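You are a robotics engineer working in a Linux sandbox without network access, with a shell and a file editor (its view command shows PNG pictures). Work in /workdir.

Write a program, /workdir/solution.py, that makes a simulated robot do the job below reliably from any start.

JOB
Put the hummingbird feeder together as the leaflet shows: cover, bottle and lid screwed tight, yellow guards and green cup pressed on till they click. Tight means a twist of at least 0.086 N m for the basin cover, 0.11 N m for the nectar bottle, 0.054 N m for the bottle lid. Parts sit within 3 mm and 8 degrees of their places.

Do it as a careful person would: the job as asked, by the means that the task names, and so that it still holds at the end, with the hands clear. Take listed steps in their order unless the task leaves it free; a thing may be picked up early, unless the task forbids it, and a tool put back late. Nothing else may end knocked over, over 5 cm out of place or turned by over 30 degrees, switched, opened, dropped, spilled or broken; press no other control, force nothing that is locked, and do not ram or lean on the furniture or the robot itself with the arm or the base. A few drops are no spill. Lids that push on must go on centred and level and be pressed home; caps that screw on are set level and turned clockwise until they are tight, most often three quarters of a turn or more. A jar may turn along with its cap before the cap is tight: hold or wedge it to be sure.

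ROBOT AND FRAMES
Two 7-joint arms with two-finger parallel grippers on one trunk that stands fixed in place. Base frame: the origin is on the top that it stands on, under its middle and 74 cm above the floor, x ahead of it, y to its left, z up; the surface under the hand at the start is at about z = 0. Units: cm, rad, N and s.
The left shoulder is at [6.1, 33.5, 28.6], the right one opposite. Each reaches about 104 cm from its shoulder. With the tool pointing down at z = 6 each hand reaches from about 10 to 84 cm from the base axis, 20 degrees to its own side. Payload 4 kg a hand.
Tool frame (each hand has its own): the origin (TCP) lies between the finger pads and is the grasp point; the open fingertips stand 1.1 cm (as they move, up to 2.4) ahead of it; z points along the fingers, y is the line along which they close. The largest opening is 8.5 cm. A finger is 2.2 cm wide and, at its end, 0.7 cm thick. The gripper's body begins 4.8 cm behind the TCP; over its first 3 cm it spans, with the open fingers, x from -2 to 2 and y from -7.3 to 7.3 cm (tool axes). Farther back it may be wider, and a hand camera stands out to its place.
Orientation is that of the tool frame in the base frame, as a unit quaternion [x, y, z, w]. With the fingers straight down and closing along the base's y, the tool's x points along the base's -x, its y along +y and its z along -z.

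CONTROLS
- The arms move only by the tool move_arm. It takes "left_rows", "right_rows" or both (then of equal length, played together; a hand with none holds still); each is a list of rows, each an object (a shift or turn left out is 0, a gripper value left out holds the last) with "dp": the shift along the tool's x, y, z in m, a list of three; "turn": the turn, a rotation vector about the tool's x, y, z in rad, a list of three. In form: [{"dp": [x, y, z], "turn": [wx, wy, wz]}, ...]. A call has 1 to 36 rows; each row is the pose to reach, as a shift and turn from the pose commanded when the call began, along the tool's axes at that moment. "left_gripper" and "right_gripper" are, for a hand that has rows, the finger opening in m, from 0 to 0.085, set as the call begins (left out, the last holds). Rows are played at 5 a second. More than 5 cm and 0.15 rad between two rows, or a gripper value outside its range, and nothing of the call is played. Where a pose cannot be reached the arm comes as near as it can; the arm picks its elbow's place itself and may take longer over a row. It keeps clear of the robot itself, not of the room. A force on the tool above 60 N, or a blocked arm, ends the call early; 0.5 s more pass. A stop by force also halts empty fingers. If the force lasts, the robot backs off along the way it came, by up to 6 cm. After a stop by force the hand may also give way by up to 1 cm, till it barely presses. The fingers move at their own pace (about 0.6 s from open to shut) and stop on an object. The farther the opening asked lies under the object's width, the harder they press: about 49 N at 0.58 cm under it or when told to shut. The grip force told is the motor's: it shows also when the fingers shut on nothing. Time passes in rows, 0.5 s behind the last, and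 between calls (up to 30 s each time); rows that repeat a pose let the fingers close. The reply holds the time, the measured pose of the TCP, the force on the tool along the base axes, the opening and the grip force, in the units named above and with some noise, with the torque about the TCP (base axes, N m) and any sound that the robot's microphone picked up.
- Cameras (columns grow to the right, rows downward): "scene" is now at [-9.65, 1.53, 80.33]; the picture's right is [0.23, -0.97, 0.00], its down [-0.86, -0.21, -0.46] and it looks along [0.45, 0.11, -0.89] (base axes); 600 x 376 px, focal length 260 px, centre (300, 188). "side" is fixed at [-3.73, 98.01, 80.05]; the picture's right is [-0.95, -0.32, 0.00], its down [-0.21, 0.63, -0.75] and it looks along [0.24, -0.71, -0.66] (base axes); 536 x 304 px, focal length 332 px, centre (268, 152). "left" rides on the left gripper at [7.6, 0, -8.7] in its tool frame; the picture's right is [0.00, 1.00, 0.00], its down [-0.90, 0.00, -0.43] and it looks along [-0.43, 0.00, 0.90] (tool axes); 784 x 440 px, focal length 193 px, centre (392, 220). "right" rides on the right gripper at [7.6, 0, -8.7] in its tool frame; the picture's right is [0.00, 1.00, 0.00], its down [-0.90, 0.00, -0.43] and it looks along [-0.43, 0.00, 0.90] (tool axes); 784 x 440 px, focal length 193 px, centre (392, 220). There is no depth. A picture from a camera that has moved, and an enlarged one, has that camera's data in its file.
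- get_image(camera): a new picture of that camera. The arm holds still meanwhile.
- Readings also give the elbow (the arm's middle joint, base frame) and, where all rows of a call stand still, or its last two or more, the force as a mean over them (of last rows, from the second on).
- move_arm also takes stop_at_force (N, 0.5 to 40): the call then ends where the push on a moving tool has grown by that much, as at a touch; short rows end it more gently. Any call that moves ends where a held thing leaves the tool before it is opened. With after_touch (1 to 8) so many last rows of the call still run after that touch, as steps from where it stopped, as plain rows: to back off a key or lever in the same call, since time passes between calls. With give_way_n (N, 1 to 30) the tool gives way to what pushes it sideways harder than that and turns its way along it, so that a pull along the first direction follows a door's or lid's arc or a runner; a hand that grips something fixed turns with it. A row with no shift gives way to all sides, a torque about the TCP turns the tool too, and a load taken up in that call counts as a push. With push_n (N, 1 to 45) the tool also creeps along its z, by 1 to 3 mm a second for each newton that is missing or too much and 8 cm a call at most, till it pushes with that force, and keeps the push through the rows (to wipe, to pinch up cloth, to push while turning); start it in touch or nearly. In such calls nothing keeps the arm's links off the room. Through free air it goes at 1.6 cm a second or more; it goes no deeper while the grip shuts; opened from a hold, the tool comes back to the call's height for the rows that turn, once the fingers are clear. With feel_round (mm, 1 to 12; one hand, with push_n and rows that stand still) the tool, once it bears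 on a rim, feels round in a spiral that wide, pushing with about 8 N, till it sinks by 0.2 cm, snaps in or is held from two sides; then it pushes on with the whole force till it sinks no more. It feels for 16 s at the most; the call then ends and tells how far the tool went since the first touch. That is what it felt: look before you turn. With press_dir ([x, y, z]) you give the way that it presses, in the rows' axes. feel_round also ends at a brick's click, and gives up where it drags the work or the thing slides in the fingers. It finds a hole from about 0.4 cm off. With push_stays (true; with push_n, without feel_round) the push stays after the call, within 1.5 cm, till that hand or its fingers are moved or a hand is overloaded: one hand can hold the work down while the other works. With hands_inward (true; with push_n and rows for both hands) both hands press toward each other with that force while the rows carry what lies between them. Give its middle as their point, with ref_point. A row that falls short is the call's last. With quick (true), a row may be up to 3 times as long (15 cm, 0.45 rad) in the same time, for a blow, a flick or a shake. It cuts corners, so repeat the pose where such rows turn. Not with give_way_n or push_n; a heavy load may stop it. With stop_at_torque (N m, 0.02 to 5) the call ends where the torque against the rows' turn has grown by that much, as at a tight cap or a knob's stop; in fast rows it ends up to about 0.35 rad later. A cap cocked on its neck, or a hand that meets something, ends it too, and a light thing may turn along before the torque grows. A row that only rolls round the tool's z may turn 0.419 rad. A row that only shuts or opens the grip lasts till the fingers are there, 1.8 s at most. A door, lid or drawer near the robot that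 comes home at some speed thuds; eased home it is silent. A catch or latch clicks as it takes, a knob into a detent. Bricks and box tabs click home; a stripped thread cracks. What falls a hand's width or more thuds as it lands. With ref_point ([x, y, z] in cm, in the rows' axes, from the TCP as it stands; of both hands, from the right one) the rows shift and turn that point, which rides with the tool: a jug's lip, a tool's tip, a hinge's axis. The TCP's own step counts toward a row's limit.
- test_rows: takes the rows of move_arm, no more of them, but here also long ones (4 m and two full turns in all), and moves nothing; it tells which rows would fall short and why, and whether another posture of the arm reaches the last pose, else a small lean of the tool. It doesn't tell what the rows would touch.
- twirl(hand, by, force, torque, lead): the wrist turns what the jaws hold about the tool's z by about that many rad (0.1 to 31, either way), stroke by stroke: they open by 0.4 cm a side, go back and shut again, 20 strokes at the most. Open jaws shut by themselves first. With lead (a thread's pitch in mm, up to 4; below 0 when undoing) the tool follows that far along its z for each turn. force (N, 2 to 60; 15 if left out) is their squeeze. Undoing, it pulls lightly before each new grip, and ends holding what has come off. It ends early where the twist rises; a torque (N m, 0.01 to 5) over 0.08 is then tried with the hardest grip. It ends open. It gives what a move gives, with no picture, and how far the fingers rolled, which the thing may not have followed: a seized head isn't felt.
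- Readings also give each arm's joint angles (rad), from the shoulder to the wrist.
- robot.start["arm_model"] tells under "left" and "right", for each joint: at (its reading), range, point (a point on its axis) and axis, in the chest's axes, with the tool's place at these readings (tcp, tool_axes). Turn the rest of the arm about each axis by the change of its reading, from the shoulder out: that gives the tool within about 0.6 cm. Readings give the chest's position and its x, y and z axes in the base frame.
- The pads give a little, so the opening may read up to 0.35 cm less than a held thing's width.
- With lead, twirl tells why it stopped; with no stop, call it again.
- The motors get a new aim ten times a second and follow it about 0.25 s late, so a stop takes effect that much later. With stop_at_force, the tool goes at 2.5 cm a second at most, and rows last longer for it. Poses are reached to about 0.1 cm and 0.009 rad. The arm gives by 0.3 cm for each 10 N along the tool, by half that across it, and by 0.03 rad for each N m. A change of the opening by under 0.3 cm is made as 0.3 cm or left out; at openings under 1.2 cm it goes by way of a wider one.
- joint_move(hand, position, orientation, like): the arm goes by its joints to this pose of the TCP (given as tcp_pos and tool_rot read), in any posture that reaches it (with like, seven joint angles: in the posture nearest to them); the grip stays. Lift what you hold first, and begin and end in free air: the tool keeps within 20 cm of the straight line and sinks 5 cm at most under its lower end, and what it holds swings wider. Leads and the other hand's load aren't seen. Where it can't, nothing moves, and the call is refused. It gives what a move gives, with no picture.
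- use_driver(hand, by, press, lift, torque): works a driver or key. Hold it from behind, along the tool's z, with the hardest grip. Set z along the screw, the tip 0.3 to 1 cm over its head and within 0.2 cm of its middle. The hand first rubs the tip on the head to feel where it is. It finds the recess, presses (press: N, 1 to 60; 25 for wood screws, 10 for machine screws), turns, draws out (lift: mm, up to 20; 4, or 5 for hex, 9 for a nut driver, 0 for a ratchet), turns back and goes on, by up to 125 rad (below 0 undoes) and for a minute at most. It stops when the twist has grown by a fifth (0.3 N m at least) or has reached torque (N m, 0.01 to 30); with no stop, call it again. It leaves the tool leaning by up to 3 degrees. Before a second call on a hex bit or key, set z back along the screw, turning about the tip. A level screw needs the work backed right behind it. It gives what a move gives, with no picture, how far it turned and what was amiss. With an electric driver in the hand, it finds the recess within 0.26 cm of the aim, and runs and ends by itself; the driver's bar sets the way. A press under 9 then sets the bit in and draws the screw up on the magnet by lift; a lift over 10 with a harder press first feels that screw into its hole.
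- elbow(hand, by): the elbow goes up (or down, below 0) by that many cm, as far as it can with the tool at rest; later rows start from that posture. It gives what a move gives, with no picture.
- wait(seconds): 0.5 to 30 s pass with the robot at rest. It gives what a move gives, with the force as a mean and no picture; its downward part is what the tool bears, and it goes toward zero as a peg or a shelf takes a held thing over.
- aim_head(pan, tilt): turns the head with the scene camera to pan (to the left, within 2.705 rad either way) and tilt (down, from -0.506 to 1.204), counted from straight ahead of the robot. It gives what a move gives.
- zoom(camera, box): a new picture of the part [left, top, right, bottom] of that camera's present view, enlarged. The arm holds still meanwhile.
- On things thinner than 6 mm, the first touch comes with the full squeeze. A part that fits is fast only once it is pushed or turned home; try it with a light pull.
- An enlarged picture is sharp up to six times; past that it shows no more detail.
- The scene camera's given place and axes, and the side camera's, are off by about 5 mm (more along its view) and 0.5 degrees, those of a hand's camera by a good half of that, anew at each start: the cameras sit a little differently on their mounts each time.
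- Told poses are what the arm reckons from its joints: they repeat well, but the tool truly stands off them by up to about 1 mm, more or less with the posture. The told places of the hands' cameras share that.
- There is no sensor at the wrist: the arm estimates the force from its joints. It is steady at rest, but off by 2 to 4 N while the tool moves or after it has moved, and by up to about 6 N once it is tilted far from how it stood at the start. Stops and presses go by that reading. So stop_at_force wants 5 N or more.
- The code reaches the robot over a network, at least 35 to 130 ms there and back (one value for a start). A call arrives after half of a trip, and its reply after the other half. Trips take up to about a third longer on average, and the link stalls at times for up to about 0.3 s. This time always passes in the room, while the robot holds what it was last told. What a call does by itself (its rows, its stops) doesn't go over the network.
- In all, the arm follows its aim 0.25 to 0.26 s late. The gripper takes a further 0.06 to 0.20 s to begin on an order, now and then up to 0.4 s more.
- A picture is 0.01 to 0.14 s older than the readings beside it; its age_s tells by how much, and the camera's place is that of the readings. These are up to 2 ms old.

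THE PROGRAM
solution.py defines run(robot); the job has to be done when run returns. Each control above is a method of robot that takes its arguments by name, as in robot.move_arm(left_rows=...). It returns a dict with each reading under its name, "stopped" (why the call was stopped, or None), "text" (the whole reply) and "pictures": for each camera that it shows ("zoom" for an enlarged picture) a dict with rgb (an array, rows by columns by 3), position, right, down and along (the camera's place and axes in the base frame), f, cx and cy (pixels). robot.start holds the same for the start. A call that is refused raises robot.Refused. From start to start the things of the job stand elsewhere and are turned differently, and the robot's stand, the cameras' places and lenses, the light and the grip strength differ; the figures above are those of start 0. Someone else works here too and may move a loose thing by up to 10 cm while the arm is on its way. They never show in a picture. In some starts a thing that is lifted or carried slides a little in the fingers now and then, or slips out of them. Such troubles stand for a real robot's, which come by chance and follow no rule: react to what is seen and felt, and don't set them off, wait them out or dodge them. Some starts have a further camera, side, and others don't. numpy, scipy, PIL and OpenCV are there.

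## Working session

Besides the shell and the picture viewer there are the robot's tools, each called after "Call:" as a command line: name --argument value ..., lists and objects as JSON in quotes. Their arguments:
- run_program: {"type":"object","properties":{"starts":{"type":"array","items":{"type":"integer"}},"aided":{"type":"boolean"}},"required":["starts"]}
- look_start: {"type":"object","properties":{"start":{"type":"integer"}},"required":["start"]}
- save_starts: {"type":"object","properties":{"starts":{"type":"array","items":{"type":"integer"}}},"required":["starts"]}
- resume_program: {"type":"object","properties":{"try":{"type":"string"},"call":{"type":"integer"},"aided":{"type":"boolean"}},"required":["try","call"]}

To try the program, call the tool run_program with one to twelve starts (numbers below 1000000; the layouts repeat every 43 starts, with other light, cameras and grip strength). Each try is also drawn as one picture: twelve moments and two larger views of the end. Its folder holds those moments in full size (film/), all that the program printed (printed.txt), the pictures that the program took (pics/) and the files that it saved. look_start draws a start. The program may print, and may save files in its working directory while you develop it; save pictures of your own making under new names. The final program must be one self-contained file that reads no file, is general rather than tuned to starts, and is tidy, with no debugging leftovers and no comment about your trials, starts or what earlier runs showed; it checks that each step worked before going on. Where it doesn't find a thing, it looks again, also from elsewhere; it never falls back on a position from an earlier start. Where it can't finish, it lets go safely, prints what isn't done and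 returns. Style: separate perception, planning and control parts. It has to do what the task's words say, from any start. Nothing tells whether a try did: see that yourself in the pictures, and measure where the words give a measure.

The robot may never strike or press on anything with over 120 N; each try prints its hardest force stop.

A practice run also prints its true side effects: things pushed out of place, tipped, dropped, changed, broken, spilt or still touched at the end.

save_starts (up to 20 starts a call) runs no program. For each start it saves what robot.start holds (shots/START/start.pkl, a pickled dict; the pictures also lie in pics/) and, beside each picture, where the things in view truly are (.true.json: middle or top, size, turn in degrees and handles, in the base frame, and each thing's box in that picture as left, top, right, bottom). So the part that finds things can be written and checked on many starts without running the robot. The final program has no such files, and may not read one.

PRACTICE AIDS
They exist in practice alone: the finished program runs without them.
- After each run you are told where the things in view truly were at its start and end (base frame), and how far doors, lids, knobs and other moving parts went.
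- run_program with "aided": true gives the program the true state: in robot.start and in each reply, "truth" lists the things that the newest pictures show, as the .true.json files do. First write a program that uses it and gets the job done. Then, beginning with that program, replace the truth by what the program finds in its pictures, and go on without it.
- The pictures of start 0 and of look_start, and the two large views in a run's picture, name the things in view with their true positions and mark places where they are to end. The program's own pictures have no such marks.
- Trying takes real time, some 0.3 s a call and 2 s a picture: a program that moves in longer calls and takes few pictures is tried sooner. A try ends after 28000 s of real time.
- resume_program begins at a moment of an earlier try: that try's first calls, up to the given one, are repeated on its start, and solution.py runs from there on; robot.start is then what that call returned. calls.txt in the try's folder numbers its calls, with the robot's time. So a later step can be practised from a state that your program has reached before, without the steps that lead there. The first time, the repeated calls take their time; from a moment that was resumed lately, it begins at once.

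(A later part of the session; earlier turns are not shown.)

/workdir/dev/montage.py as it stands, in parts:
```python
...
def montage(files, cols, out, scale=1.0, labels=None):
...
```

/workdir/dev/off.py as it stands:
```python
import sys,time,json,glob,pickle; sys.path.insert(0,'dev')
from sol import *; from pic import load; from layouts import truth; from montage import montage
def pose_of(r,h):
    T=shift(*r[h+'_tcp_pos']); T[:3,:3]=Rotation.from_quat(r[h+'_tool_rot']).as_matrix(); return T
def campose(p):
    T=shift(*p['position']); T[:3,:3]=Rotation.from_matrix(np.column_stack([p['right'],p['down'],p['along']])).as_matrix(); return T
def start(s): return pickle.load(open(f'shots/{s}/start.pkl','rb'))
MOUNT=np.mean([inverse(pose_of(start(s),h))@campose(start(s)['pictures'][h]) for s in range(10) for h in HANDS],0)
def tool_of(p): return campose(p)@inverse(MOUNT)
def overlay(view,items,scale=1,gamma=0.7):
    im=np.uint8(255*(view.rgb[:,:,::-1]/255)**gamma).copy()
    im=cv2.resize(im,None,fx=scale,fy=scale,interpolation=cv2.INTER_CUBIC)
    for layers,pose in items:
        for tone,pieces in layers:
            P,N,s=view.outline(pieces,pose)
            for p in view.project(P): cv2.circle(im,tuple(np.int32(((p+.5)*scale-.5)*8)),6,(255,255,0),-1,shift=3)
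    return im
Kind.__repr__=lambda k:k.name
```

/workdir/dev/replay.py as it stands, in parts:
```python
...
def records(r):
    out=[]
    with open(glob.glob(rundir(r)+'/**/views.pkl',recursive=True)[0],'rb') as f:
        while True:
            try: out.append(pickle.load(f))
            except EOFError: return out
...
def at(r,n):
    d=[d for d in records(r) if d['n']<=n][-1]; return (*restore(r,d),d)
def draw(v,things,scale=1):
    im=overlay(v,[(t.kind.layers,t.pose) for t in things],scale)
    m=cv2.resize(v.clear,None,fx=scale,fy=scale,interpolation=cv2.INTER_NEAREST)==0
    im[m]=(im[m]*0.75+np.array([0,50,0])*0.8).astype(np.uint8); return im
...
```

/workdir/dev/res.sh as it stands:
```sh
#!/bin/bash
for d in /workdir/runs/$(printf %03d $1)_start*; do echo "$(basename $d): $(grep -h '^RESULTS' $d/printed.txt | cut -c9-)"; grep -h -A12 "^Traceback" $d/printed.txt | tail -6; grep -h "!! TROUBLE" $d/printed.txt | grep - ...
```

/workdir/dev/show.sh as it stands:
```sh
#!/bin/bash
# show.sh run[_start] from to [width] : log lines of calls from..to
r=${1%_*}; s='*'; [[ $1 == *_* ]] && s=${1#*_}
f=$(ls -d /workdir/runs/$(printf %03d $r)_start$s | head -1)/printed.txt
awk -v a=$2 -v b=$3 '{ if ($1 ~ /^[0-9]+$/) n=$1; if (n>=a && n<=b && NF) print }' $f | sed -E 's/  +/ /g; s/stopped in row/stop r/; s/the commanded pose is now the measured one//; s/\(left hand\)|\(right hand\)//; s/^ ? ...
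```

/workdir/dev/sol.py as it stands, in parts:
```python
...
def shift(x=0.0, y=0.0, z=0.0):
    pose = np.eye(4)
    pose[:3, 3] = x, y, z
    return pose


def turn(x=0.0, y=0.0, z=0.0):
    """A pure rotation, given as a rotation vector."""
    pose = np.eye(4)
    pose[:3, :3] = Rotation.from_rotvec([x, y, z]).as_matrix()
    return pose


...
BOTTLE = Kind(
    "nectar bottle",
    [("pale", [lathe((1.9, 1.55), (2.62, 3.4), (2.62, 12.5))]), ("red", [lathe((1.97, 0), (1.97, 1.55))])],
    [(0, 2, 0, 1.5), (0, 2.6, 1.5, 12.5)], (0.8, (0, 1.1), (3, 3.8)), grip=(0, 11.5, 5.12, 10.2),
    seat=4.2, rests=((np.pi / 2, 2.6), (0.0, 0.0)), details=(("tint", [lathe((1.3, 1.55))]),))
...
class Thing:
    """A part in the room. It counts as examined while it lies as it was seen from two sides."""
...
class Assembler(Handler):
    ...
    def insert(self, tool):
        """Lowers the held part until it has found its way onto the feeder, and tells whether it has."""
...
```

Call:
run_program --starts '[9,13,19,23]' --aided true

```text
start 9: the program ran to its end; ended at 1326 s after 740 calls; force stops 0; side effects: none; picture: runs/065_start9/film.png
truly, at the start (base frame, cm): feeder basin middle [36.2, 9.5, 1.7], turned 97.0 degrees; perch ring middle [26.3, 39.3, 0.5], turned -113.0 degrees; port flower middle [20.1, 10.8, 0.4], turned 55.0 degrees; port flower middle [49.1, 3.9, 0.4], turned 120.0 degrees; port flower middle [4.0, -17.6, 0.4], turned 56.0 degrees; port flower middle [15.6, 2.7, 0.4], turned -15.0 degrees; seal ring middle [45.5, -5.1, 1.5], turned -72.0 degrees; basin cover middle [33.3, 61.2, 1.5], turned 88.0 degrees; bee guard middle [22.8, 15.7, 0.7], turned 112.0 degrees; bee guard middle [31.8, 20.2, 0.7], turned -141.0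 degrees; bee guard middle [38.1, -16.1, 0.7], turned -166.0 degrees; bee guard middle [31.4, -7.8, 0.7], turned -67.0 degrees; nectar bottle middle [23.4, -37.8, 2.6], turned 163.0 degrees; bottle lid middle [25.2, -2.9, 1.2], turned 96.0 degrees; ant moat middle [31.2, -18.5, 2.4], turned -177.0 degrees; leaflet middle [62.8, 23.5, 13.3], turned -89.0 degrees
truly, at the end (base frame, cm): feeder basin middle [40.0, 14.9, 1.7], turned -22.0 degrees; perch ring middle [40.0, 14.9, 2.1], turned 81.0 degrees; port flower middle [41.3, 10.7, 4.2], turned -31.0 degrees; port flower middle [44.2, 16.2, 4.2], turned -162.0 degrees; port flower middle [35.8, 13.7, 4.2], turned 15.0 degrees; port flower middle [38.7, 19.1, 4.2], turned -117.0 degrees; seal ring middle [40.0, 14.9, 4.0], turned -119.0 degrees; basin cover middle [40.0, 14.9, 4.0], turned -74.0 degrees; bee guard middle [41.2, 10.7, 5.3], turned 93.0 degrees; bee guard middle [44.2, 16.2, 5.3], turned 134.0 degrees; bee guard middle [38.7, 19.2, 5.3], turned -74.0 degrees; nectar bottle middle [40.0, 14.9, 10.4], turned 89.0 degrees; bottle lid middle [40.0, 14.9, 17.0], turned -79.0 degrees; ant moat middle [40.0, 14.9, 20.5], turned 69.0 degrees
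.5] Tz 0.26 w 6.36 g 0.0 q3,7 0.176 0.01 
RESULTS 98 flower r16z0.4t0 +31 ; 140 flower r12z0.4t0 +27 ; 194 flower r31z0.4t0 +27 ; 231 guard r12z0.7t180 +77 ; 345 guard r10z0.8t90 +93 ; 446 guard r26z0.8t90 +55 ; 552 bottle r56z2.6t90 +89 ; 683 moat r37z2.9t62 +56 
                                                                                                                                                                                                                                                                                                                                                                                                                                                                                                                                                                                                                                                                                                                                                                                                                                                                                                                                                                                                                                                                                                                                                                                                                                                                                                                                                                                                                                                                                                                                                                                                                                                                                                                                                                                                                                                                                                                                                                                                                                                                                                                                                                                                                       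                                                                 
END calls 740 t 1326.2 mounted 15

start 13: the program ran to its end; ended at 1636 s after 926 calls; force stops 0; side effects: none; picture: runs/065_start13/film.png
truly, at the start (base frame, cm): feeder basin middle [25.3, 25.9, 1.7], turned 16.0 degrees; perch ring middle [29.6, 48.4, 0.5], turned 98.0 degrees; port flower middle [15.2, 5.9, 0.4], turned 148.0 degrees; port flower middle [27.8, -2.7, 0.4], turned -87.0 degrees; port flower middle [7.7, 11.2, 0.4], turned -126.0 degrees; port flower middle [18.2, -12.7, 0.4], turned -147.0 degrees; seal ring middle [34.8, 3.4, 1.5], turned -122.0 degrees; basin cover middle [37.7, 70.8, 1.5], turned -25.0 degrees; bee guard middle [40.9, 10.0, 0.7], turned -115.0 degrees; bee guard middle [31.7, 12.4, 0.7], turned 92.0 degrees; bee guard middle [37.4, -14.5, 0.7], turned 131.0 degrees; bee guard middle [44.1, -22.6, 0.7], turned 67.0 degrees; nectar bottle middle [51.7, 4.5, 2.6], turned -151.0 degrees; bottle lid middle [38.8, 26.5, 1.2], turned 94.0 degrees; ant moat middle [56.5, -3.1, 2.4], turned -179.0 degrees; leaflet middle [58.6, 35.1, 13.3], turned -87.0 degrees
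truly, at the end (base frame, cm): feeder basin middle [30.3, -18.9, 1.7], turned -53.0 degrees; perch ring middle [30.2, -18.8, 2.1], turned -52.0 degrees; port flower middle [26.6, -16.5, 4.2], turned 130.0 degrees; port flower middle [32.6, -15.2, 4.2], turned 116.0 degrees; port flower middle [28.0, -22.6, 4.2], turned -165.0 degrees; port flower middle [34.0, -21.2, 4.2], turned 106.0 degrees; basin cover middle [30.3, -18.9, 4.0], turned 147.0 degrees; bee guard middle [26.6, -16.5, 5.3], turned -106.0 degrees; bee guard middle [34.0, -21.3, 5.3], turned -108.0 degrees; bee guard middle [32.7, -15.2, 5.3], turned 147.0 degrees; bee guard middle [27.9, -22.6, 5.3], turned -53.0 degrees; nectar bottle middle [30.3, -18.9, 10.4], turned 155.0 degrees; bottle lid middle [30.3, -18.9, 17.0], turned -138.0 degrees; ant moat middle [30.3, -18.9, 20.5], turned -145.0 degrees
0.05 w 6.41 g 0.1 q3,7 0.122 0.007 
RESULTS 101 flower r11z0.4t0 +25 ; 170 flower r4z4.2t0 +100 ; 280 flower r41z0.4t0 +42 ; 359 guard r14z0.7t180 +84 ; 452 guard r8z0.7t180 +99 ; 589 ring r21z1.5t22 +29 ; 631 bottle LOST,LOST +153 ; 826 moat LOST,r24z3.0t156 +97 
                                                                                                                                                                                                                                                                                                                                                                                                                                                                                                                                                                                                                                                                                                                                                                                                                                                                                                                                                                                                                                                                                                                                                                                                                                                                                                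                                                                                                                                                                                                                                                                                                                                                                                                                                                                                                                                                                                                                                                                                                                                                                                                                                                                                                                                                                                        
END calls 926 t 1636.2 mounted 15

start 19: the program ran to its end; ended at 3215 s after 1685 calls; force stops 0; side effects: none; picture: runs/065_start19/film.png
truly, at the start (base frame, cm): feeder basin middle [51.3, -2.8, 1.7], turned -178.0 degrees; perch ring middle [72.5, 6.9, 0.5], turned -148.0 degrees; port flower middle [44.6, 18.8, 0.4], turned -13.0 degrees; port flower middle [53.4, -14.2, 0.4], turned -141.0 degrees; port flower middle [10.7, 6.9, 0.4], turned -64.0 degrees; port flower middle [23.5, -12.0, 0.4], turned 39.0 degrees; seal ring middle [38.7, -19.2, 1.5], turned 171.0 degrees; basin cover middle [101.0, 7.5, 1.5], turned 95.0 degrees; bee guard middle [18.2, -18.4, 0.7], turned 39.0 degrees; bee guard middle [52.9, 13.2, 0.7], turned 76.0 degrees; bee guard middle [38.9, 3.2, 0.7], turned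 175.0 degrees; bee guard middle [49.0, 19.2, 0.7], turned 145.0 degrees; nectar bottle middle [27.2, 4.0, 2.6], turned 106.0 degrees; bottle lid middle [27.5, -20.1, 1.2], turned -164.0 degrees; ant moat middle [13.9, 18.7, 2.4], turned -166.0 degrees; drying block middle [38.7, -19.2, 0.7], turned 171.0 degrees
truly, at the end (base frame, cm): feeder basin middle [54.0, -9.3, 1.7], turned -173.0 degrees; perch ring middle [54.0, -9.3, 2.1], turned -142.0 degrees; port flower middle [57.1, -6.3, 5.0], turned 100.0 degrees; port flower middle [51.0, -6.2, 4.2], turned -121.0 degrees; port flower middle [57.1, -6.3, 4.2], turned -49.0 degrees; port flower middle [57.0, -12.5, 4.2], turned -9.0 degrees; seal ring middle [50.7, -6.6, 4.6], turned 136.0 degrees; basin cover middle [54.0, -9.3, 4.0], turned -136.0 degrees; bee guard middle [57.1, -12.5, 5.3], turned -50.0 degrees; bee guard middle [61.9, 4.1, 0.7], turned 140.0 degrees; bee guard middle [50.9, -6.2, 5.3], turned 125.0 degrees; bee guard middle [50.8, -12.4, 5.3], turned 97.0 degrees; nectar bottle middle [44.7, -23.5, 2.5], turned 83.0 degrees; bottle lid middle [27.5, -20.1, 1.2], turned -164.0 degrees; ant moat middle [13.9, 18.7, 2.4], turned -166.0 degrees
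8 guard r6z4.6t0 +61 ; 668 guard r40z0.8t90 +119 ; 943 guard LOST,r28z0.7t180 +352 FAIL the bee guard doesn't find its way onto the feeder; 1315 ring r4z5.3t41 +158 FAIL the fingers missed the seal ring; 1503 bottle LOST +181 FAIL the nectar bottle is out of reach
                                                                                                                                                                                                                                                                                                                                                                                                                                                                                                                                                                                                                                                                                                                                                                                                                                                                                                                                                                                                                                                                                                                                                                                                                                                                                                                                                                                                                                                                                                                                                                                                                                                                                                                                                                                                                                                                                                                                                                                                                                                                                                                                                                                                                       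                                                                 
END calls 1685 t 3215.1 mounted 9

start 23: the program ran to its end; ended at 2260 s after 1910 calls; force stops 0; side effects: none; picture: runs/065_start23/film.png
truly, at the start (base frame, cm): feeder basin middle [55.4, 5.3, 1.7], turned -73.0 degrees; perch ring middle [77.1, 1.2, 0.5], turned -129.0 degrees; port flower middle [49.2, -11.1, 0.4], turned -78.0 degrees; port flower middle [9.3, -12.1, 0.4], turned 6.0 degrees; port flower middle [39.6, -3.4, 0.4], turned 12.0 degrees; port flower middle [21.7, -15.4, 0.4], turned 32.0 degrees; seal ring middle [37.1, -9.7, 1.5], turned 166.0 degrees; basin cover middle [99.4, 0.5, 1.5], turned -68.0 degrees; bee guard middle [55.9, -13.6, 0.7], turned 135.0 degrees; bee guard middle [20.0, 1.2, 0.7], turned 136.0 degrees; bee guard middle [20.5, 12.1, 0.7], turned -148.0 degrees; nectar bottle middle [38.5, 21.5, 2.6], turned -23.0 degrees; bottle lid middle [22.4, 19.3, 1.2], turned -142.0 degrees; ant moat middle [33.3, -20.5, 2.4], turned 2.0 degrees; drying block middle [37.1, -9.7, 0.7], turned 166.0 degrees; leaflet middle [73.2, -32.3, 13.3], turned 179.0 degrees
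truly, at the end (base frame, cm): feeder basin middle [53.5, -17.1, 1.7], turned 29.0 degrees; perch ring middle [53.5, -17.0, 2.1], turned -92.0 degrees; port flower middle [49.9, -19.5, 4.2], turned 60.0 degrees; port flower middle [51.0, -13.5, 4.2], turned -128.0 degrees; port flower middle [56.0, -20.8, 4.2], turned -100.0 degrees; port flower middle [57.2, -14.7, 4.2], turned -13.0 degrees; seal ring middle [59.6, 11.2, 0.2], turned -107.0 degrees; basin cover middle [53.5, -17.1, 4.0], turned -146.0 degrees; bee guard middle [46.1, 10.1, 0.7], turned -61.0 degrees; bee guard middle [14.7, 3.7, 0.7], turned -60.0 degrees; bee guard middle [20.0, 1.2, 0.7], turned 136.0 degrees; bee guard middle [20.5, 12.1, 0.7], turned -148.0 degrees; nectar bottle middle [43.1, -12.4, 2.5], turned 146.0 degrees; bottle lid middle [22.4, 19.3, 1.2], turned -142.0 degrees; ant moat middle [33.3, -20.5, 2.4], turned 2.0 degrees
.39 w 6.56 g 0.0 q3,7 0.103 0.009 
RESULTS 41 ring r12z2.4t13 +27 ; 204 guard r9z0.7t180 +180 FAIL the feeder is not where it was; 404 ring LOST +998 FAIL the seal ring is not where it was; 1427 bottle LOST,LOST,LOST +482 FAIL the nectar bottle is not where it was
                                                                                                                                                                                                                                                                                                                                                                                                                                                                                                                                                                                                                                                                                                                                                                                                                                                                                                                                                                                                                                                                                                                                                                                                                                                   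                                                                                                                                                                                                                                                                                                                                                                                                                                                                                                                                                                                                                                                                                                                                                                                                                                                                                                                                                                                                                                     
END calls 1910 t 2259.5 mounted 7
```

```bash
cd /workdir; dev/res.sh 65
```

```text
065_start13: 101 flower r11z0.4t0 +25 ; 170 flower r4z4.2t0 +100 ; 280 flower r41z0.4t0 +42 ; 359 guard r14z0.7t180 +84 ; 452 guard r8z0.7t180 +99 ; 589 ring r21z1.5t22 +29 ; 631 bottle LOST,LOST +153 ; 826 moat LOST,r24z3.0t156 +97 
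143 the fingers missed the port flower|211 what the left hand held slipped out of it|237 the fingers missed the port flower|650 the nectar bottle is not where it was|834 the ant moat is not where it was|
065_start19: 166 flower r11z0.4t0 +28 ; 220 flower r13z0.4t0 +243 FAIL the port flower doesn't sit in its place; 473 guard r7z1.0t117 +91 ; 598 guard r6z4.6t0 +61 ; 668 guard r40z0.8t90 +119 ; 943 guard LOST,r28z0.7t180 +352 FAIL the bee guard doesn't find its way onto the feeder; 1315 ring r4z5.3t41 +158 FAIL the fingers missed the seal ring; 1503 bottle LOST +181 FAIL the nectar bottle is out of reach
147 what the left hand held slipped out of it|259 the port flower doesn't sit in its place|275 the fingers missed the port flower|379 the port flower doesn't find its way onto th|415 the port flower doesn't sit in its place|431 the fingers missed the port flower|463 the port flower doesn't sit in its place|595 the bee guard doesn't find its way onto the |630 the bee guard is not where it was|701 the fingers missed the bee guard|748 the bee guard doesn't find its way onto the |952 the bee guard is not where it was|1079 the bee guard doesn't find its way onto the |1343 the fingers missed the sea
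065_start23: 41 ring r12z2.4t13 +27 ; 204 guard r9z0.7t180 +180 FAIL the feeder is not where it was; 404 ring LOST +998 FAIL the seal ring is not where it was; 1427 bottle LOST,LOST,LOST +482 FAIL the nectar bottle is not where it was
38 the perch ring isn't where it was between th|225 what the left hand held slipped out of it|278 the feeder is not where it was|313 the bee guard slipped out of the fingers|333 the feeder is not where it was|422 the seal ring is not where it was|1446 the nectar bottle is not where it was|1857 the feeder is not where it was|1909 the nectar bottle is not where it was|
065_start9: 98 flower r16z0.4t0 +31 ; 140 flower r12z0.4t0 +27 ; 194 flower r31z0.4t0 +27 ; 231 guard r12z0.7t180 +77 ; 345 guard r10z0.8t90 +93 ; 446 guard r26z0.8t90 +55 ; 552 bottle r56z2.6t90 +89 ; 683 moat r37z2.9t62 +56 
528 the seal ring doesn't sit in its place|
```

```bash
cd /workdir && f() { dev/show.sh $1 $2 $3 ${4:-150} | grep -v "^ *[a-z]" | grep -v "^[0-9]* \. "; echo; }; f 65_13 631 650; f 65_19 1503 1530; f 65_23 1427 1446; f 62_7 340 357
```

```text
631 DROP nectar bottle
631 !! TROUBLE set_down forced
631 > empty_hand
633 > track_down bottle [42.6 -3.49] z5.63 y-60 t0.1 s1.09 TRUE [42.7,-3.4] y133.0 t0 z[0.0,12.5]
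637 < likely_spots [[28.8,-10.4,1.5],[37.5,-17.9,3.5],[31.8,-10.4,4.7],[33.3,-10.7,1.9]] 
641 < examine bottle [ 29.06 -16.19] z1.23 y-85 t75.7 s0.22 TRUE [42.7,-3.4] y133.0 t0 z[0.0,12.5] (1.3s cpu)
646 < examine bottle [ 35.57 -21.64] z4.22 y64 t137.6 s0.28 TRUE [42.7,-3.4] y133.0 t0 z[0.0,12.5] (1.3s cpu)
650 < examine bottle [ 32.68 -16.27] z3.19 y-78 t67.2 s0.21 TRUE [42.7,-3.4] y133.0 t0 z[0.0,12.5] (1.2s cpu)
650 !! TROUBLE track_down the nectar bottle is not where it was
650 > empty_hand
650 > mount nectar bottle
650 > search nectar bottle

1503 DROP nectar bottle
1503 !! TROUBLE line_up forced
1503 > empty_hand
1505 > track_down bottle [ 59.31 -19.94] z9.54 y-180 t0.1 s0.86 TRUE [49.4,-19.7] y77.0 t90 z[-1.1,6.3]
1509 < likely_spots [[55.1,-21.7,3.5],[48.2,-15.4,1.5],[61.7,-10.0,2.3],[52.1,-17.2,1.9]] 
1513 < examine bottle [ 49.49 -19.61] z2.60 y-103 t90.0 s0.44 TRUE [49.4,-19.7] y77.0 t90 z[-1.1,6.3] (1.3s cpu)
1518 < examine bottle [ 46.65 -19.46] z1.01 y-113 t50.6 s0.24 TRUE [49.4,-19.7] y77.0 t90 z[-1.1,6.3] (1.3s cpu)
1522 < examine bottle [ 56.58 -13.28] z3.41 y134 t90.0 s0.27 TRUE [49.4,-19.7] y77.0 t90 z[-1.1,6.3] (1.3s cpu)
1522 !! TROUBLE track_down the nectar bottle is not where it was
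1522 > empty_hand
1522 > mount nectar bottle
1522 > search nectar bottle

1427 DROP nectar bottle
1427 !! TROUBLE line_up forced
1427 > empty_hand
1429 > track_down bottle [52.22 3.52] z7.43 y47 t0.1 s1.78 TRUE [51.7,5.0] y-135.0 t0 z[0.0,12.5]
1433 < likely_spots [[48.6,-16.9,3.9],[54.9,-12.1,4.3],[58.5,-17.2,4.3],[54.0,-16.3,3.1]] 
1438 < examine bottle [ 43.49 -14.85] z4.84 y165 t75.8 s0.21 TRUE [51.7,5.0] y-135.0 t0 z[0.0,12.5] (1.7s cpu)
1442 < examine bottle [56.35 -6.41] z5.38 y-105 t102.2 s0.20 TRUE [51.7,5.0] y-135.0 t0 z[0.0,12.5] (1.6s cpu)
1446 < examine bottle [ 57.74 -22.46] z2.60 y-0 t90.0 s0.20 TRUE [51.7,5.0] y-135.0 t0 z[0.0,12.5] (1.6s cpu)
1446 !! TROUBLE track_down the nectar bottle is not where it was
1446 > empty_hand
1446 > mount nectar bottle
1446 > search nectar bottle

344 !! TROUBLE close_on what the left hand held slipped out of it
344 > empty_hand
346 > track_down bottle [ 16.68 -22.3 ] z7.57 y147 t89.7 s0.44 TRUE [16.3,-22.1] y-139.0 t90 z[-0.4,5.7]
351 < likely_spots [[19.4,-26.8,3.5]] 
357 < examine bottle [ 16.27 -22.09] z2.60 y42 t90.0 s0.43 TRUE [16.3,-22.1] y-139.0 t90 z[-0.4,5.7] (1.2s cpu)
357 !! TROUBLE track_down the nectar bottle is not where it was
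357 > empty_hand
357 > mount nectar bottle
357 > search nectar bottle
```

```bash
cd /workdir && python3 - <<'EOF'
import sys; sys.path.insert(0,'/workdir/dev')
from replay import *
ims=[]
for r,n,b in (('65_13',637,None),('65_23',1433,None),('65_19',1513,(49.4,-19.7,77-90)),('62_7',357,(16.3,-22.1,42-90))):
    v,sc,d=at(r,n); things=[]
    if b: things=[Thing(BOTTLE,shift(b[0],b[1],2.6)@turn(z=np.radians(b[2]))@turn(y=np.pi/2)@shift(z=-6.25))]
    im=draw(v,things); ims.append(cv2.resize(im,(784,440)))
montage(ims,2,'view/m.png',0.8)
EOF
```

```text
(no output)
```

View /workdir/view/m.png

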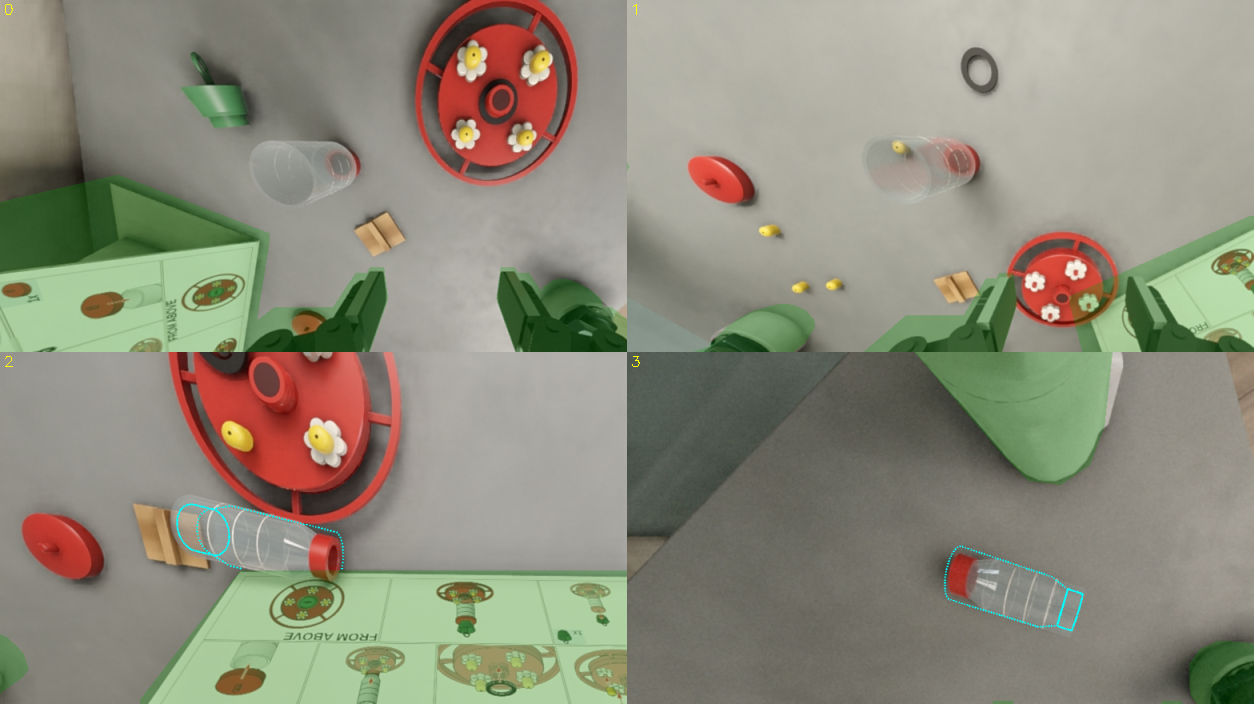

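```bash
cd /workdir && f() { dev/show.sh $1 $2 $3 ${4:-150} | grep -v "^ *[a-z]" | grep -v "^[0-9]* \. " | grep -v "fit_held\|next_move\|> confirm\|empty_hand\|< update\|> sight_f\|> line_up\|> fetch"; echo; }; f 65_19 120 262 135 | grep "track_feeder\|TROUBLE\|< inspect\|DROP\|< track_down\|fit_seated\|make_room"; f 65_23 225 335 135 | grep -v "likely\|> track_down"; f 65_13 826 834
```

```text
122 < track_feeder True cover [51.43 -3.04] z2.58 y97 t0.0 s1.80 TRUE [51.4,-3.1] y-173.0 t0 z[2.6,5.5] best 0.77 
122 < fit_seated flower [50.88 1.28] z3.80 y-24 t0.0 s1.00 TRUE [50.9,1.2] y-145.0 t0 z[3.8,4.6] 
122 < inspect None flower [50.88 1.32] z3.80 y-24 t0.0 s1.78 TRUE [50.9,1.2] y-145.0 t0 z[3.8,4.6] 
131 < track_feeder True cover [51.42 -3.05] z2.58 y97 t0.0 s1.80 TRUE [51.4,-3.1] y-173.0 t0 z[2.6,5.5] best 0.76 
139 < track_feeder True cover [51.42 -3.05] z2.58 y97 t0.0 s1.80 TRUE [51.4,-3.1] y-173.0 t0 z[2.6,5.5] best 0.81 
139 < fit_seated flower [47.12 -3.54] z3.80 y-10 t0.0 s0.90 TRUE [47.1,-3.6] y-10.0 t0 z[3.8,4.6] 
139 < inspect None flower [47.06 -3.61] z3.80 y-10 t0.0 s1.80 TRUE [47.1,-3.6] y-10.0 t0 z[3.8,4.6] 
147 !! TROUBLE line_up what the left hand held slipped out of it
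157 < track_down None flower [ 26.34 -13.07] z0.00 y-133 t0.0 s1.35 TRUE [26.4,-13.1] y47.0 t0 z[0.0,0.8] (1.6s cpu)
166 DROP port flower
166 !! TROUBLE line_up forced
176 < track_down None flower [61.67 -0.02] z0.00 y177 t0.0 s1.35 TRUE [61.6,0.0] y-123.0 t180 z[0.0,0.8] (1.6s cpu)
187 < track_feeder True cover [51.4 -3.08] z2.58 y97 t0.0 s1.80 TRUE [51.4,-3.1] y-173.0 t0 z[2.6,5.5] best 0.89 
194 < track_feeder True cover [51.41 -3.11] z2.58 y97 t0.0 s1.80 TRUE [51.4,-3.1] y-173.0 t0 z[2.6,5.5] best 0.88 
194 < fit_seated flower [51.92 -7.49] z3.80 y-101 t0.0 s0.85 TRUE [52.0,-7.5] y-41.0 t180 z[3.8,4.6] 
194 < inspect None flower [51.98 -7.47] z3.80 y-101 t0.0 s1.35 TRUE [52.0,-7.5] y-41.0 t180 z[3.8,4.6] 
220 DROP port flower
220 !! TROUBLE line_up forced
230 < track_down None flower [64.6 -1.05] z0.00 y15 t0.0 s1.35 TRUE [64.6,-1.1] y134.0 t180 z[0.0,0.8] (1.6s cpu)
240 < track_feeder True cover [51.44 -3.07] z2.58 y97 t0.0 s1.80 TRUE [51.4,-3.1] y-173.0 t0 z[2.6,5.5] best 0.75 
250 < track_feeder True cover [51.47 -3.74] z2.58 y95 t0.0 s1.80 TRUE [51.4,-3.7] y-160.0 t0 z[2.6,5.5] best 0.77 
250 < fit_seated flower [55.53 -3.22] z3.80 y-154 t0.0 s0.20 TRUE [55.6,-2.3] y-34.0 t180 z[3.8,4.6] 
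259 < track_down None flower [52.88 -7.85] z3.93 y151 t0.0 s1.35 TRUE [52.9,-7.9] y-28.0 t180 z[3.8,4.6] (1.6s cpu)
259 !! TROUBLE inspect the port flower doesnt sit in its place
225 !! TROUBLE set_down what the left hand held slipped out of it
236 < examine guard [49.22 5.07] z1.26 y-176 t90.0 s0.77 TRUE [49.4,4.9] y4.0 t90 z[-0.2,1.6] 
236 < track_down None guard [49.22 5.07] z1.26 y-176 t90.0 s1.80 TRUE [49.4,4.9] y4.0 t90 z[-0.2,1.6] (1.9s cpu)
236 > mount bee guard
236 > make_room guard [49.22 5.07] z1.26 y-176 t90.0 s1.80 TRUE [49.4,4.9] y4.0 t90 z[-0.2,1.6]
236 > shove (right,array([[ 0.96,0.29,0. ,45.26],
 [ 0.29,-0.96,-0. ,2.1 ],
 [ 0. ,0. ,-1. ,4.1 ],
 [ 0. ,0. ,0. ,1. ]]),array([7.57,2.28,0. ])) 4.00
243 < track_feeder False cover [62.17 7.19] z2.58 y159 t0.0 s1.80 TRUE [53.5,-17.1] y-146.0 t0 z[2.6,5.5] best 0.16 
251 < examine guard [49.35 4.94] z0.75 y4 t90.0 s0.81 TRUE [49.4,4.9] y4.0 t90 z[-0.2,1.6] 
251 < track_down None guard [49.35 4.94] z0.75 y4 t90.0 s1.80 TRUE [49.4,4.9] y4.0 t90 z[-0.2,1.6] (2.3s cpu)
254 < lies_as_thought True 
254 > close_on guard [49.35 4.94] z0.75 y4 t90.0 s1.80 TRUE [49.4,4.9] y4.0 t90 z[-0.2,1.6] P([-1.83 -0.18 2.44] y-174)
259 > set_down P([46. 4. 0.] y0)
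267 < lies_as_thought True 
269 < lies_as_thought True 
269 > close_on guard [45.97 4.06] z0.00 y0 t0.0 s1.80 TRUE [46.0,4.1] y-9.0 t0 z[0.0,1.4] P([0. 0. 2.69] y-135)
277 < track_feeder False cover [62.17 7.19] z2.58 y159 t0.0 s1.80 TRUE [53.5,-17.1] y-146.0 t0 z[2.6,5.5] best 0.00 
278 < track_feeder False cover [62.17 7.19] z2.58 y159 t0.0 s1.80 TRUE [53.5,-17.1] y-146.0 t0 z[2.6,5.5] best 0.00 
278 !! TROUBLE sight_feeder the feeder is not where it was
278 > set_down P([68. 22. 0.] y0)
285 < lies_as_thought True 
285 > mount bee guard
287 < lies_as_thought True 
287 > close_on guard [67.97 21.99] z0.00 y0 t0.0 s1.80 TRUE [68.0,22.0] y-10.0 t0 z[0.0,1.4] P([0. 0. 2.69] y-135)
294 < track_feeder False cover [62.17 7.19] z2.58 y159 t0.0 s1.80 TRUE [53.5,-17.1] y-146.0 t0 z[2.6,5.5] best 0.00 
295 < track_feeder False cover [62.17 7.19] z2.58 y159 t0.0 s1.80 TRUE [53.5,-17.1] y-146.0 t0 z[2.6,5.5] best 0.00 
295 !! TROUBLE sight_feeder the feeder is not where it was
295 > set_down P([68. 22. 0.] y0)
302 < lies_as_thought True 
302 > mount bee guard
304 < lies_as_thought True 
304 > close_on guard [67.86 21.94] z0.00 y0 t0.0 s1.80 TRUE [67.9,22.0] y-10.0 t0 z[0.0,1.4] P([0. 0. 2.69] y-135)
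311 < track_feeder False cover [62.17 7.19] z2.58 y159 t0.0 s1.80 TRUE [53.5,-17.1] y-146.0 t0 z[2.6,5.5] best 0.00 
312 < track_feeder False cover [62.17 7.19] z2.58 y159 t0.0 s1.80 TRUE [53.5,-17.1] y-146.0 t0 z[2.6,5.5] best 0.00 
312 !! TROUBLE sight_feeder the feeder is not where it was
312 > set_down P([68. 22. 0.] y0)
313 !! TROUBLE set_down the bee guard slipped out of the fingers
323 < examine guard [68.14 22.06] z0.00 y-0 t0.0 s0.63 TRUE [68.1,22.1] y-60.0 t0 z[0.0,1.4] 
323 < track_down None guard [68.14 22.06] z0.00 y-0 t0.0 s1.80 TRUE [68.1,22.1] y-60.0 t0 z[0.0,1.4] (2.0s cpu)
323 > mount bee guard
325 < lies_as_thought True 
325 > close_on guard [68.07 22.04] z0.00 y-0 t0.0 s1.80 TRUE [68.1,22.1] y-60.0 t0 z[0.0,1.4] P([0. 0. 2.69] y-0)
332 < track_feeder False cover [62.17 7.19] z2.58 y159 t0.0 s1.80 TRUE [53.5,-17.1] y-146.0 t0 z[2.6,5.5] best 0.00 
333 < track_feeder False cover [62.17 7.19] z2.58 y159 t0.0 s1.80 TRUE [53.5,-17.1] y-146.0 t0 z[2.6,5.5] best 0.00 
333 !! TROUBLE sight_feeder the feeder is not where it was
333 > set_down P([46. 10. 0.] y0)

826 DROP ant moat
826 !! TROUBLE set_down forced
828 > track_down moat [ 49.71 -11.15] z9.57 y60 t0.1 s2.80 TRUE [65.4,-29.0] y158.0 t81 z[-1.4,6.2]
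834 < likely_spots [] 
834 !! TROUBLE track_down the ant moat is not where it was
834 > mount ant moat
834 > search ant moat
```

```bash
cd /workdir && dev/show.sh 65_23 236 243 170 | grep "^[0-9]* \. "; grep -o "basin cover.\{0,1\}\|TRUE.*" <(dev/show.sh 65_23 190 243 200 | grep track_feeder); echo; dev/show.sh 65_19 240 250 170 | grep "^[0-9]* \. \|line_up"; python3 dev/replay.py 65_19 3 0.6 240 250 258
```

```text
237 . r 3r {gripper: 0.04} [53.07,-3.28,10.26] F [-0.1,0.2,0.1] Tz -0.1 w 4.01 g 0.1 
238 . r J [45.28,2.08,9.15] F [-0.5,-0.9,0.4] Tz -0.16 w 4.01 g 0.0 
239 . r 13r {saf: 8.0} [45.28,2.11,4.04] F [-1.0,-0.1,-1.2] Tz 0.03 w 4.01 g 0.0 
240 . r 20r {saf: 8.0} [52.81,4.37,4.14] F [-1.1,-0.6,0.2] Tz -0.07 w 4.01 g 0.1 
241 . r 1r [51.81,4.11,4.18] F [-1.2,-0.1,-0.1] Tz -0.05 w 4.01 g 0.0 
242 . r 4r [51.79,4.1,12.11] F [-0.6,-1.1,-0.6] Tz -0.11 w 4.01 g 0.1 
TRUE [55.5,5.3] y69.0 t0 z[2.6,5.5] best 0.77 
TRUE [53.5,-17.1] y-146.0 t0 z[2.6,5.5] best 0.16 

240 < line_up P([55.72 -2.61 2.54] y-155) 
241 . l 1r [55.76,-2.66,9.4] F [0.6,-1.0,0.0] Tz 0.14 w 2.69 g 21.6 
242 . l 2r [55.69,-2.58,8.29] F [0.4,-0.6,0.7] Tz 0.31 w 2.69 g 22.1 
243 . l 5r [55.74,-2.65,8.29] F [0.1,-0.5,-0.1] Tz 0.2 w 2.69 g 22.0 
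244 . l 10r {saf: 6} [55.76,-2.68,7.74] F [0.1,-1.3,2.1] Tz 0.17 w 2.69 g 22.5 stop r 6 : the force on the tool changed by as much as was asked; the commanded pose now li
245 . l 7r {saf: 6} [55.83,-2.63,7.69] F [-0.6,-0.2,0.0] Tz 0.02 w 2.69 g 22.2 stop r 4 : the force on the tool changed by as much as was asked; the commanded pose now li
246 . l 4r {push_n: 9,feel_round: 4} [55.67,-2.52,6.19] F [-2.1,-2.0,9.1] Tz 0.35 w 2.72 g 22.2 the left tool went since the first touch: [-0.11,0.11,0.0]
247 . l 3r {push_n: 3} [55.73,-2.44,6.2] F [0.9,-0.9,3.4] Tz 0.34 w 2.72 g 22.3 
248 . l 2r {gripper: 0.0357} [55.71,-2.34,6.1] F [-0.7,-3.0,2.6] Tz 0.22 w 3.6 g 0.5 
249 . l 4r [55.68,-2.3,10.58] F [-0.2,-1.3,0.2] Tz 0.0 w 3.6 g 0.1 
```

View /workdir/view/m.png

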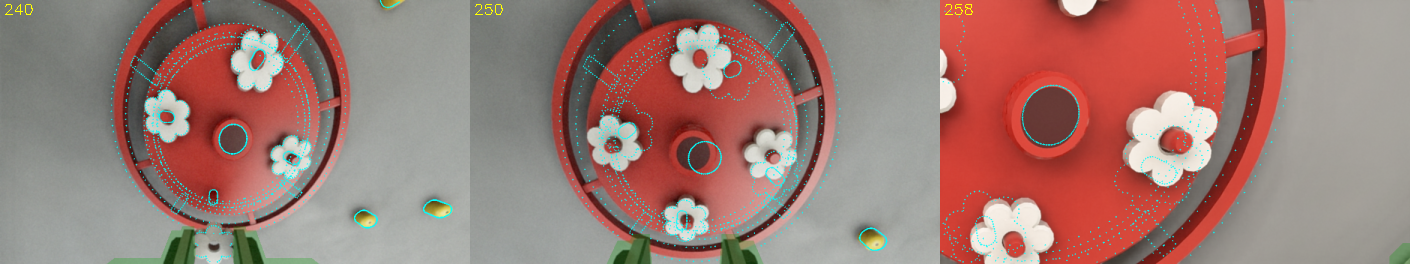

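```bash
cd /workdir && python3 - <<'EOF'
import sys; sys.path.insert(0,'/workdir/dev')
from replay import *
for d in records('65_23'):
    if 195<d['n']<245: print(d['n'],[(t['centre'][:2],t['yaw']) for t in d['truth'] if t['name']=='basin cover'],end='; ')
EOF
echo; dev/show.sh 65_23 204 228 150 | grep "^[0-9]* \. \|set_down\|close_on\|track_down"
```

```text
197 [([55.5, 5.3], 69.0)]; 208 [([55.5, 5.3], 69.0)]; 210 [([55.5, 5.3], 69.0)]; 212 [([55.5, 5.3], 69.0)]; 214 [([55.5, 5.3], 69.0)]; 217 [([55.5, 5.3], 69.0)]; 230 [([53.5, -17.1], -146.0)]; 232 [([53.5, -17.1], -146.0)]; 234 [([53.5, -17.1], -146.0)]; 236 [([53.5, -17.1], -146.0)]; 243 [([53.5, -17.1], -146.0)]; 
204 . l 2r {gripper: 0.023} [61.21,3.27,9.59] F [0.3,-0.4,0.7] Tz -0.03 w 2.28 g 0.0 
205 . l 3r [61.18,3.3,12.66] F [-1.8,-0.3,-1.2] Tz -0.14 w 2.28 g 0.0 
205 > track_down guard [61.14 3.27] z6.88 y-3 t0.1 s1.80 TRUE [61.7,-1.8] y-25.0 t180 z[0.0,1.4]
206 . l J [42.62,32.89,76.07] F [-0.7,-0.8,0.7] Tz 0.03 w 2.28 g 0.0 
207 . r J [50.59,11.54,21.93] F [-1.5,-0.9,0.6] Tz 0.13 w 1.29 g 0.1 
209 . r J [63.0,-10.02,22.04] F [-0.8,-1.7,0.0] Tz -0.03 w 1.29 g 0.1 
211 . r J [53.95,1.62,10.25] F [-1.9,-1.6,-0.3] Tz -0.09 w 1.29 g 0.0 
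213 . r J [61.04,-10.72,10.26] F [-0.7,-0.8,1.0] Tz -0.08 w 1.29 g 0.1 
214 < track_down None guard [61.67 -1.83] z1.40 y60 t180.0 s1.80 TRUE [61.7,-1.8] y-25.0 t180 z[0.0,1.4] (2.0s cpu)
215 . r J [32.77,-7.82,76.1] F [-2.3,0.4,-1.1] Tz -0.21 w 1.29 g 0.1 
216 . l J [59.87,-3.59,9.65] F [-1.2,0.7,1.9] Tz 0.07 w 2.28 g 0.0 
217 > close_on guard [61.67 -1.83] z1.40 y60 t180.0 s1.80 TRUE [61.7,-1.8] y-25.0 t180 z[0.0,1.4] P([-0.55 -0.15 -1.26] y-165)
218 . l 1r [60.0,-3.6,9.69] F [-0.1,-1.7,0.1] Tz 0.14 w 2.28 g 0.1 
219 . l 12r {saf: 12} [60.95,-2.34,4.24] F [-4.1,-1.5,1.3] Tz 0.18 w 2.31 g 1.4 
220 . l 5r {saf: 10} [61.26,-2.33,2.7] F [-1.9,0.9,0.3] Tz 0.19 w 2.31 g 0.8 
221 . l 6r {gripper: 0.0108} [61.25,-2.35,2.71] F [-2.3,-1.1,-0.4] Tz -0.03 w 1.5 g 22.0 
222 . l 6r [59.98,-3.65,9.67] F [-0.3,0.0,-0.5] Tz -0.17 w 1.5 g 21.7 
222 > set_down P([ 55.3 -12. 0.75] y-90)
224 . l J [58.42,-4.57,10.67] F [1.0,5.5,26.3] Tz -0.68 w 1.63 g 23.7 
225 . l J [53.19,-10.33,7.24] F [0.9,3.4,0.7] Tz 0.14 w 1.29 g 0.0 stopped : the held thing left the tool; 
225 !! TROUBLE set_down what the left hand held slipped out of it
226 . l 2r {gripper: 0.0233} [53.2,-10.16,7.26] F [-2.2,3.8,-0.1] Tz 0.14 w 2.31 g 0.2 
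227 . l 3r [51.51,-10.48,10.22] F [1.9,0.0,-0.3] Tz 0.1 w 2.31 g 0.0 
227 > track_down guard [ 55.13 -10.31] z6.47 y-130 t95.4 s1.80 TRUE [49.1,4.9] y5.0 t90 z[-0.3,1.8]
228 . l J [42.73,32.92,76.1] F [0.0,-0.3,0.6] Tz 0.01 w 2.31 g 0.0 
```

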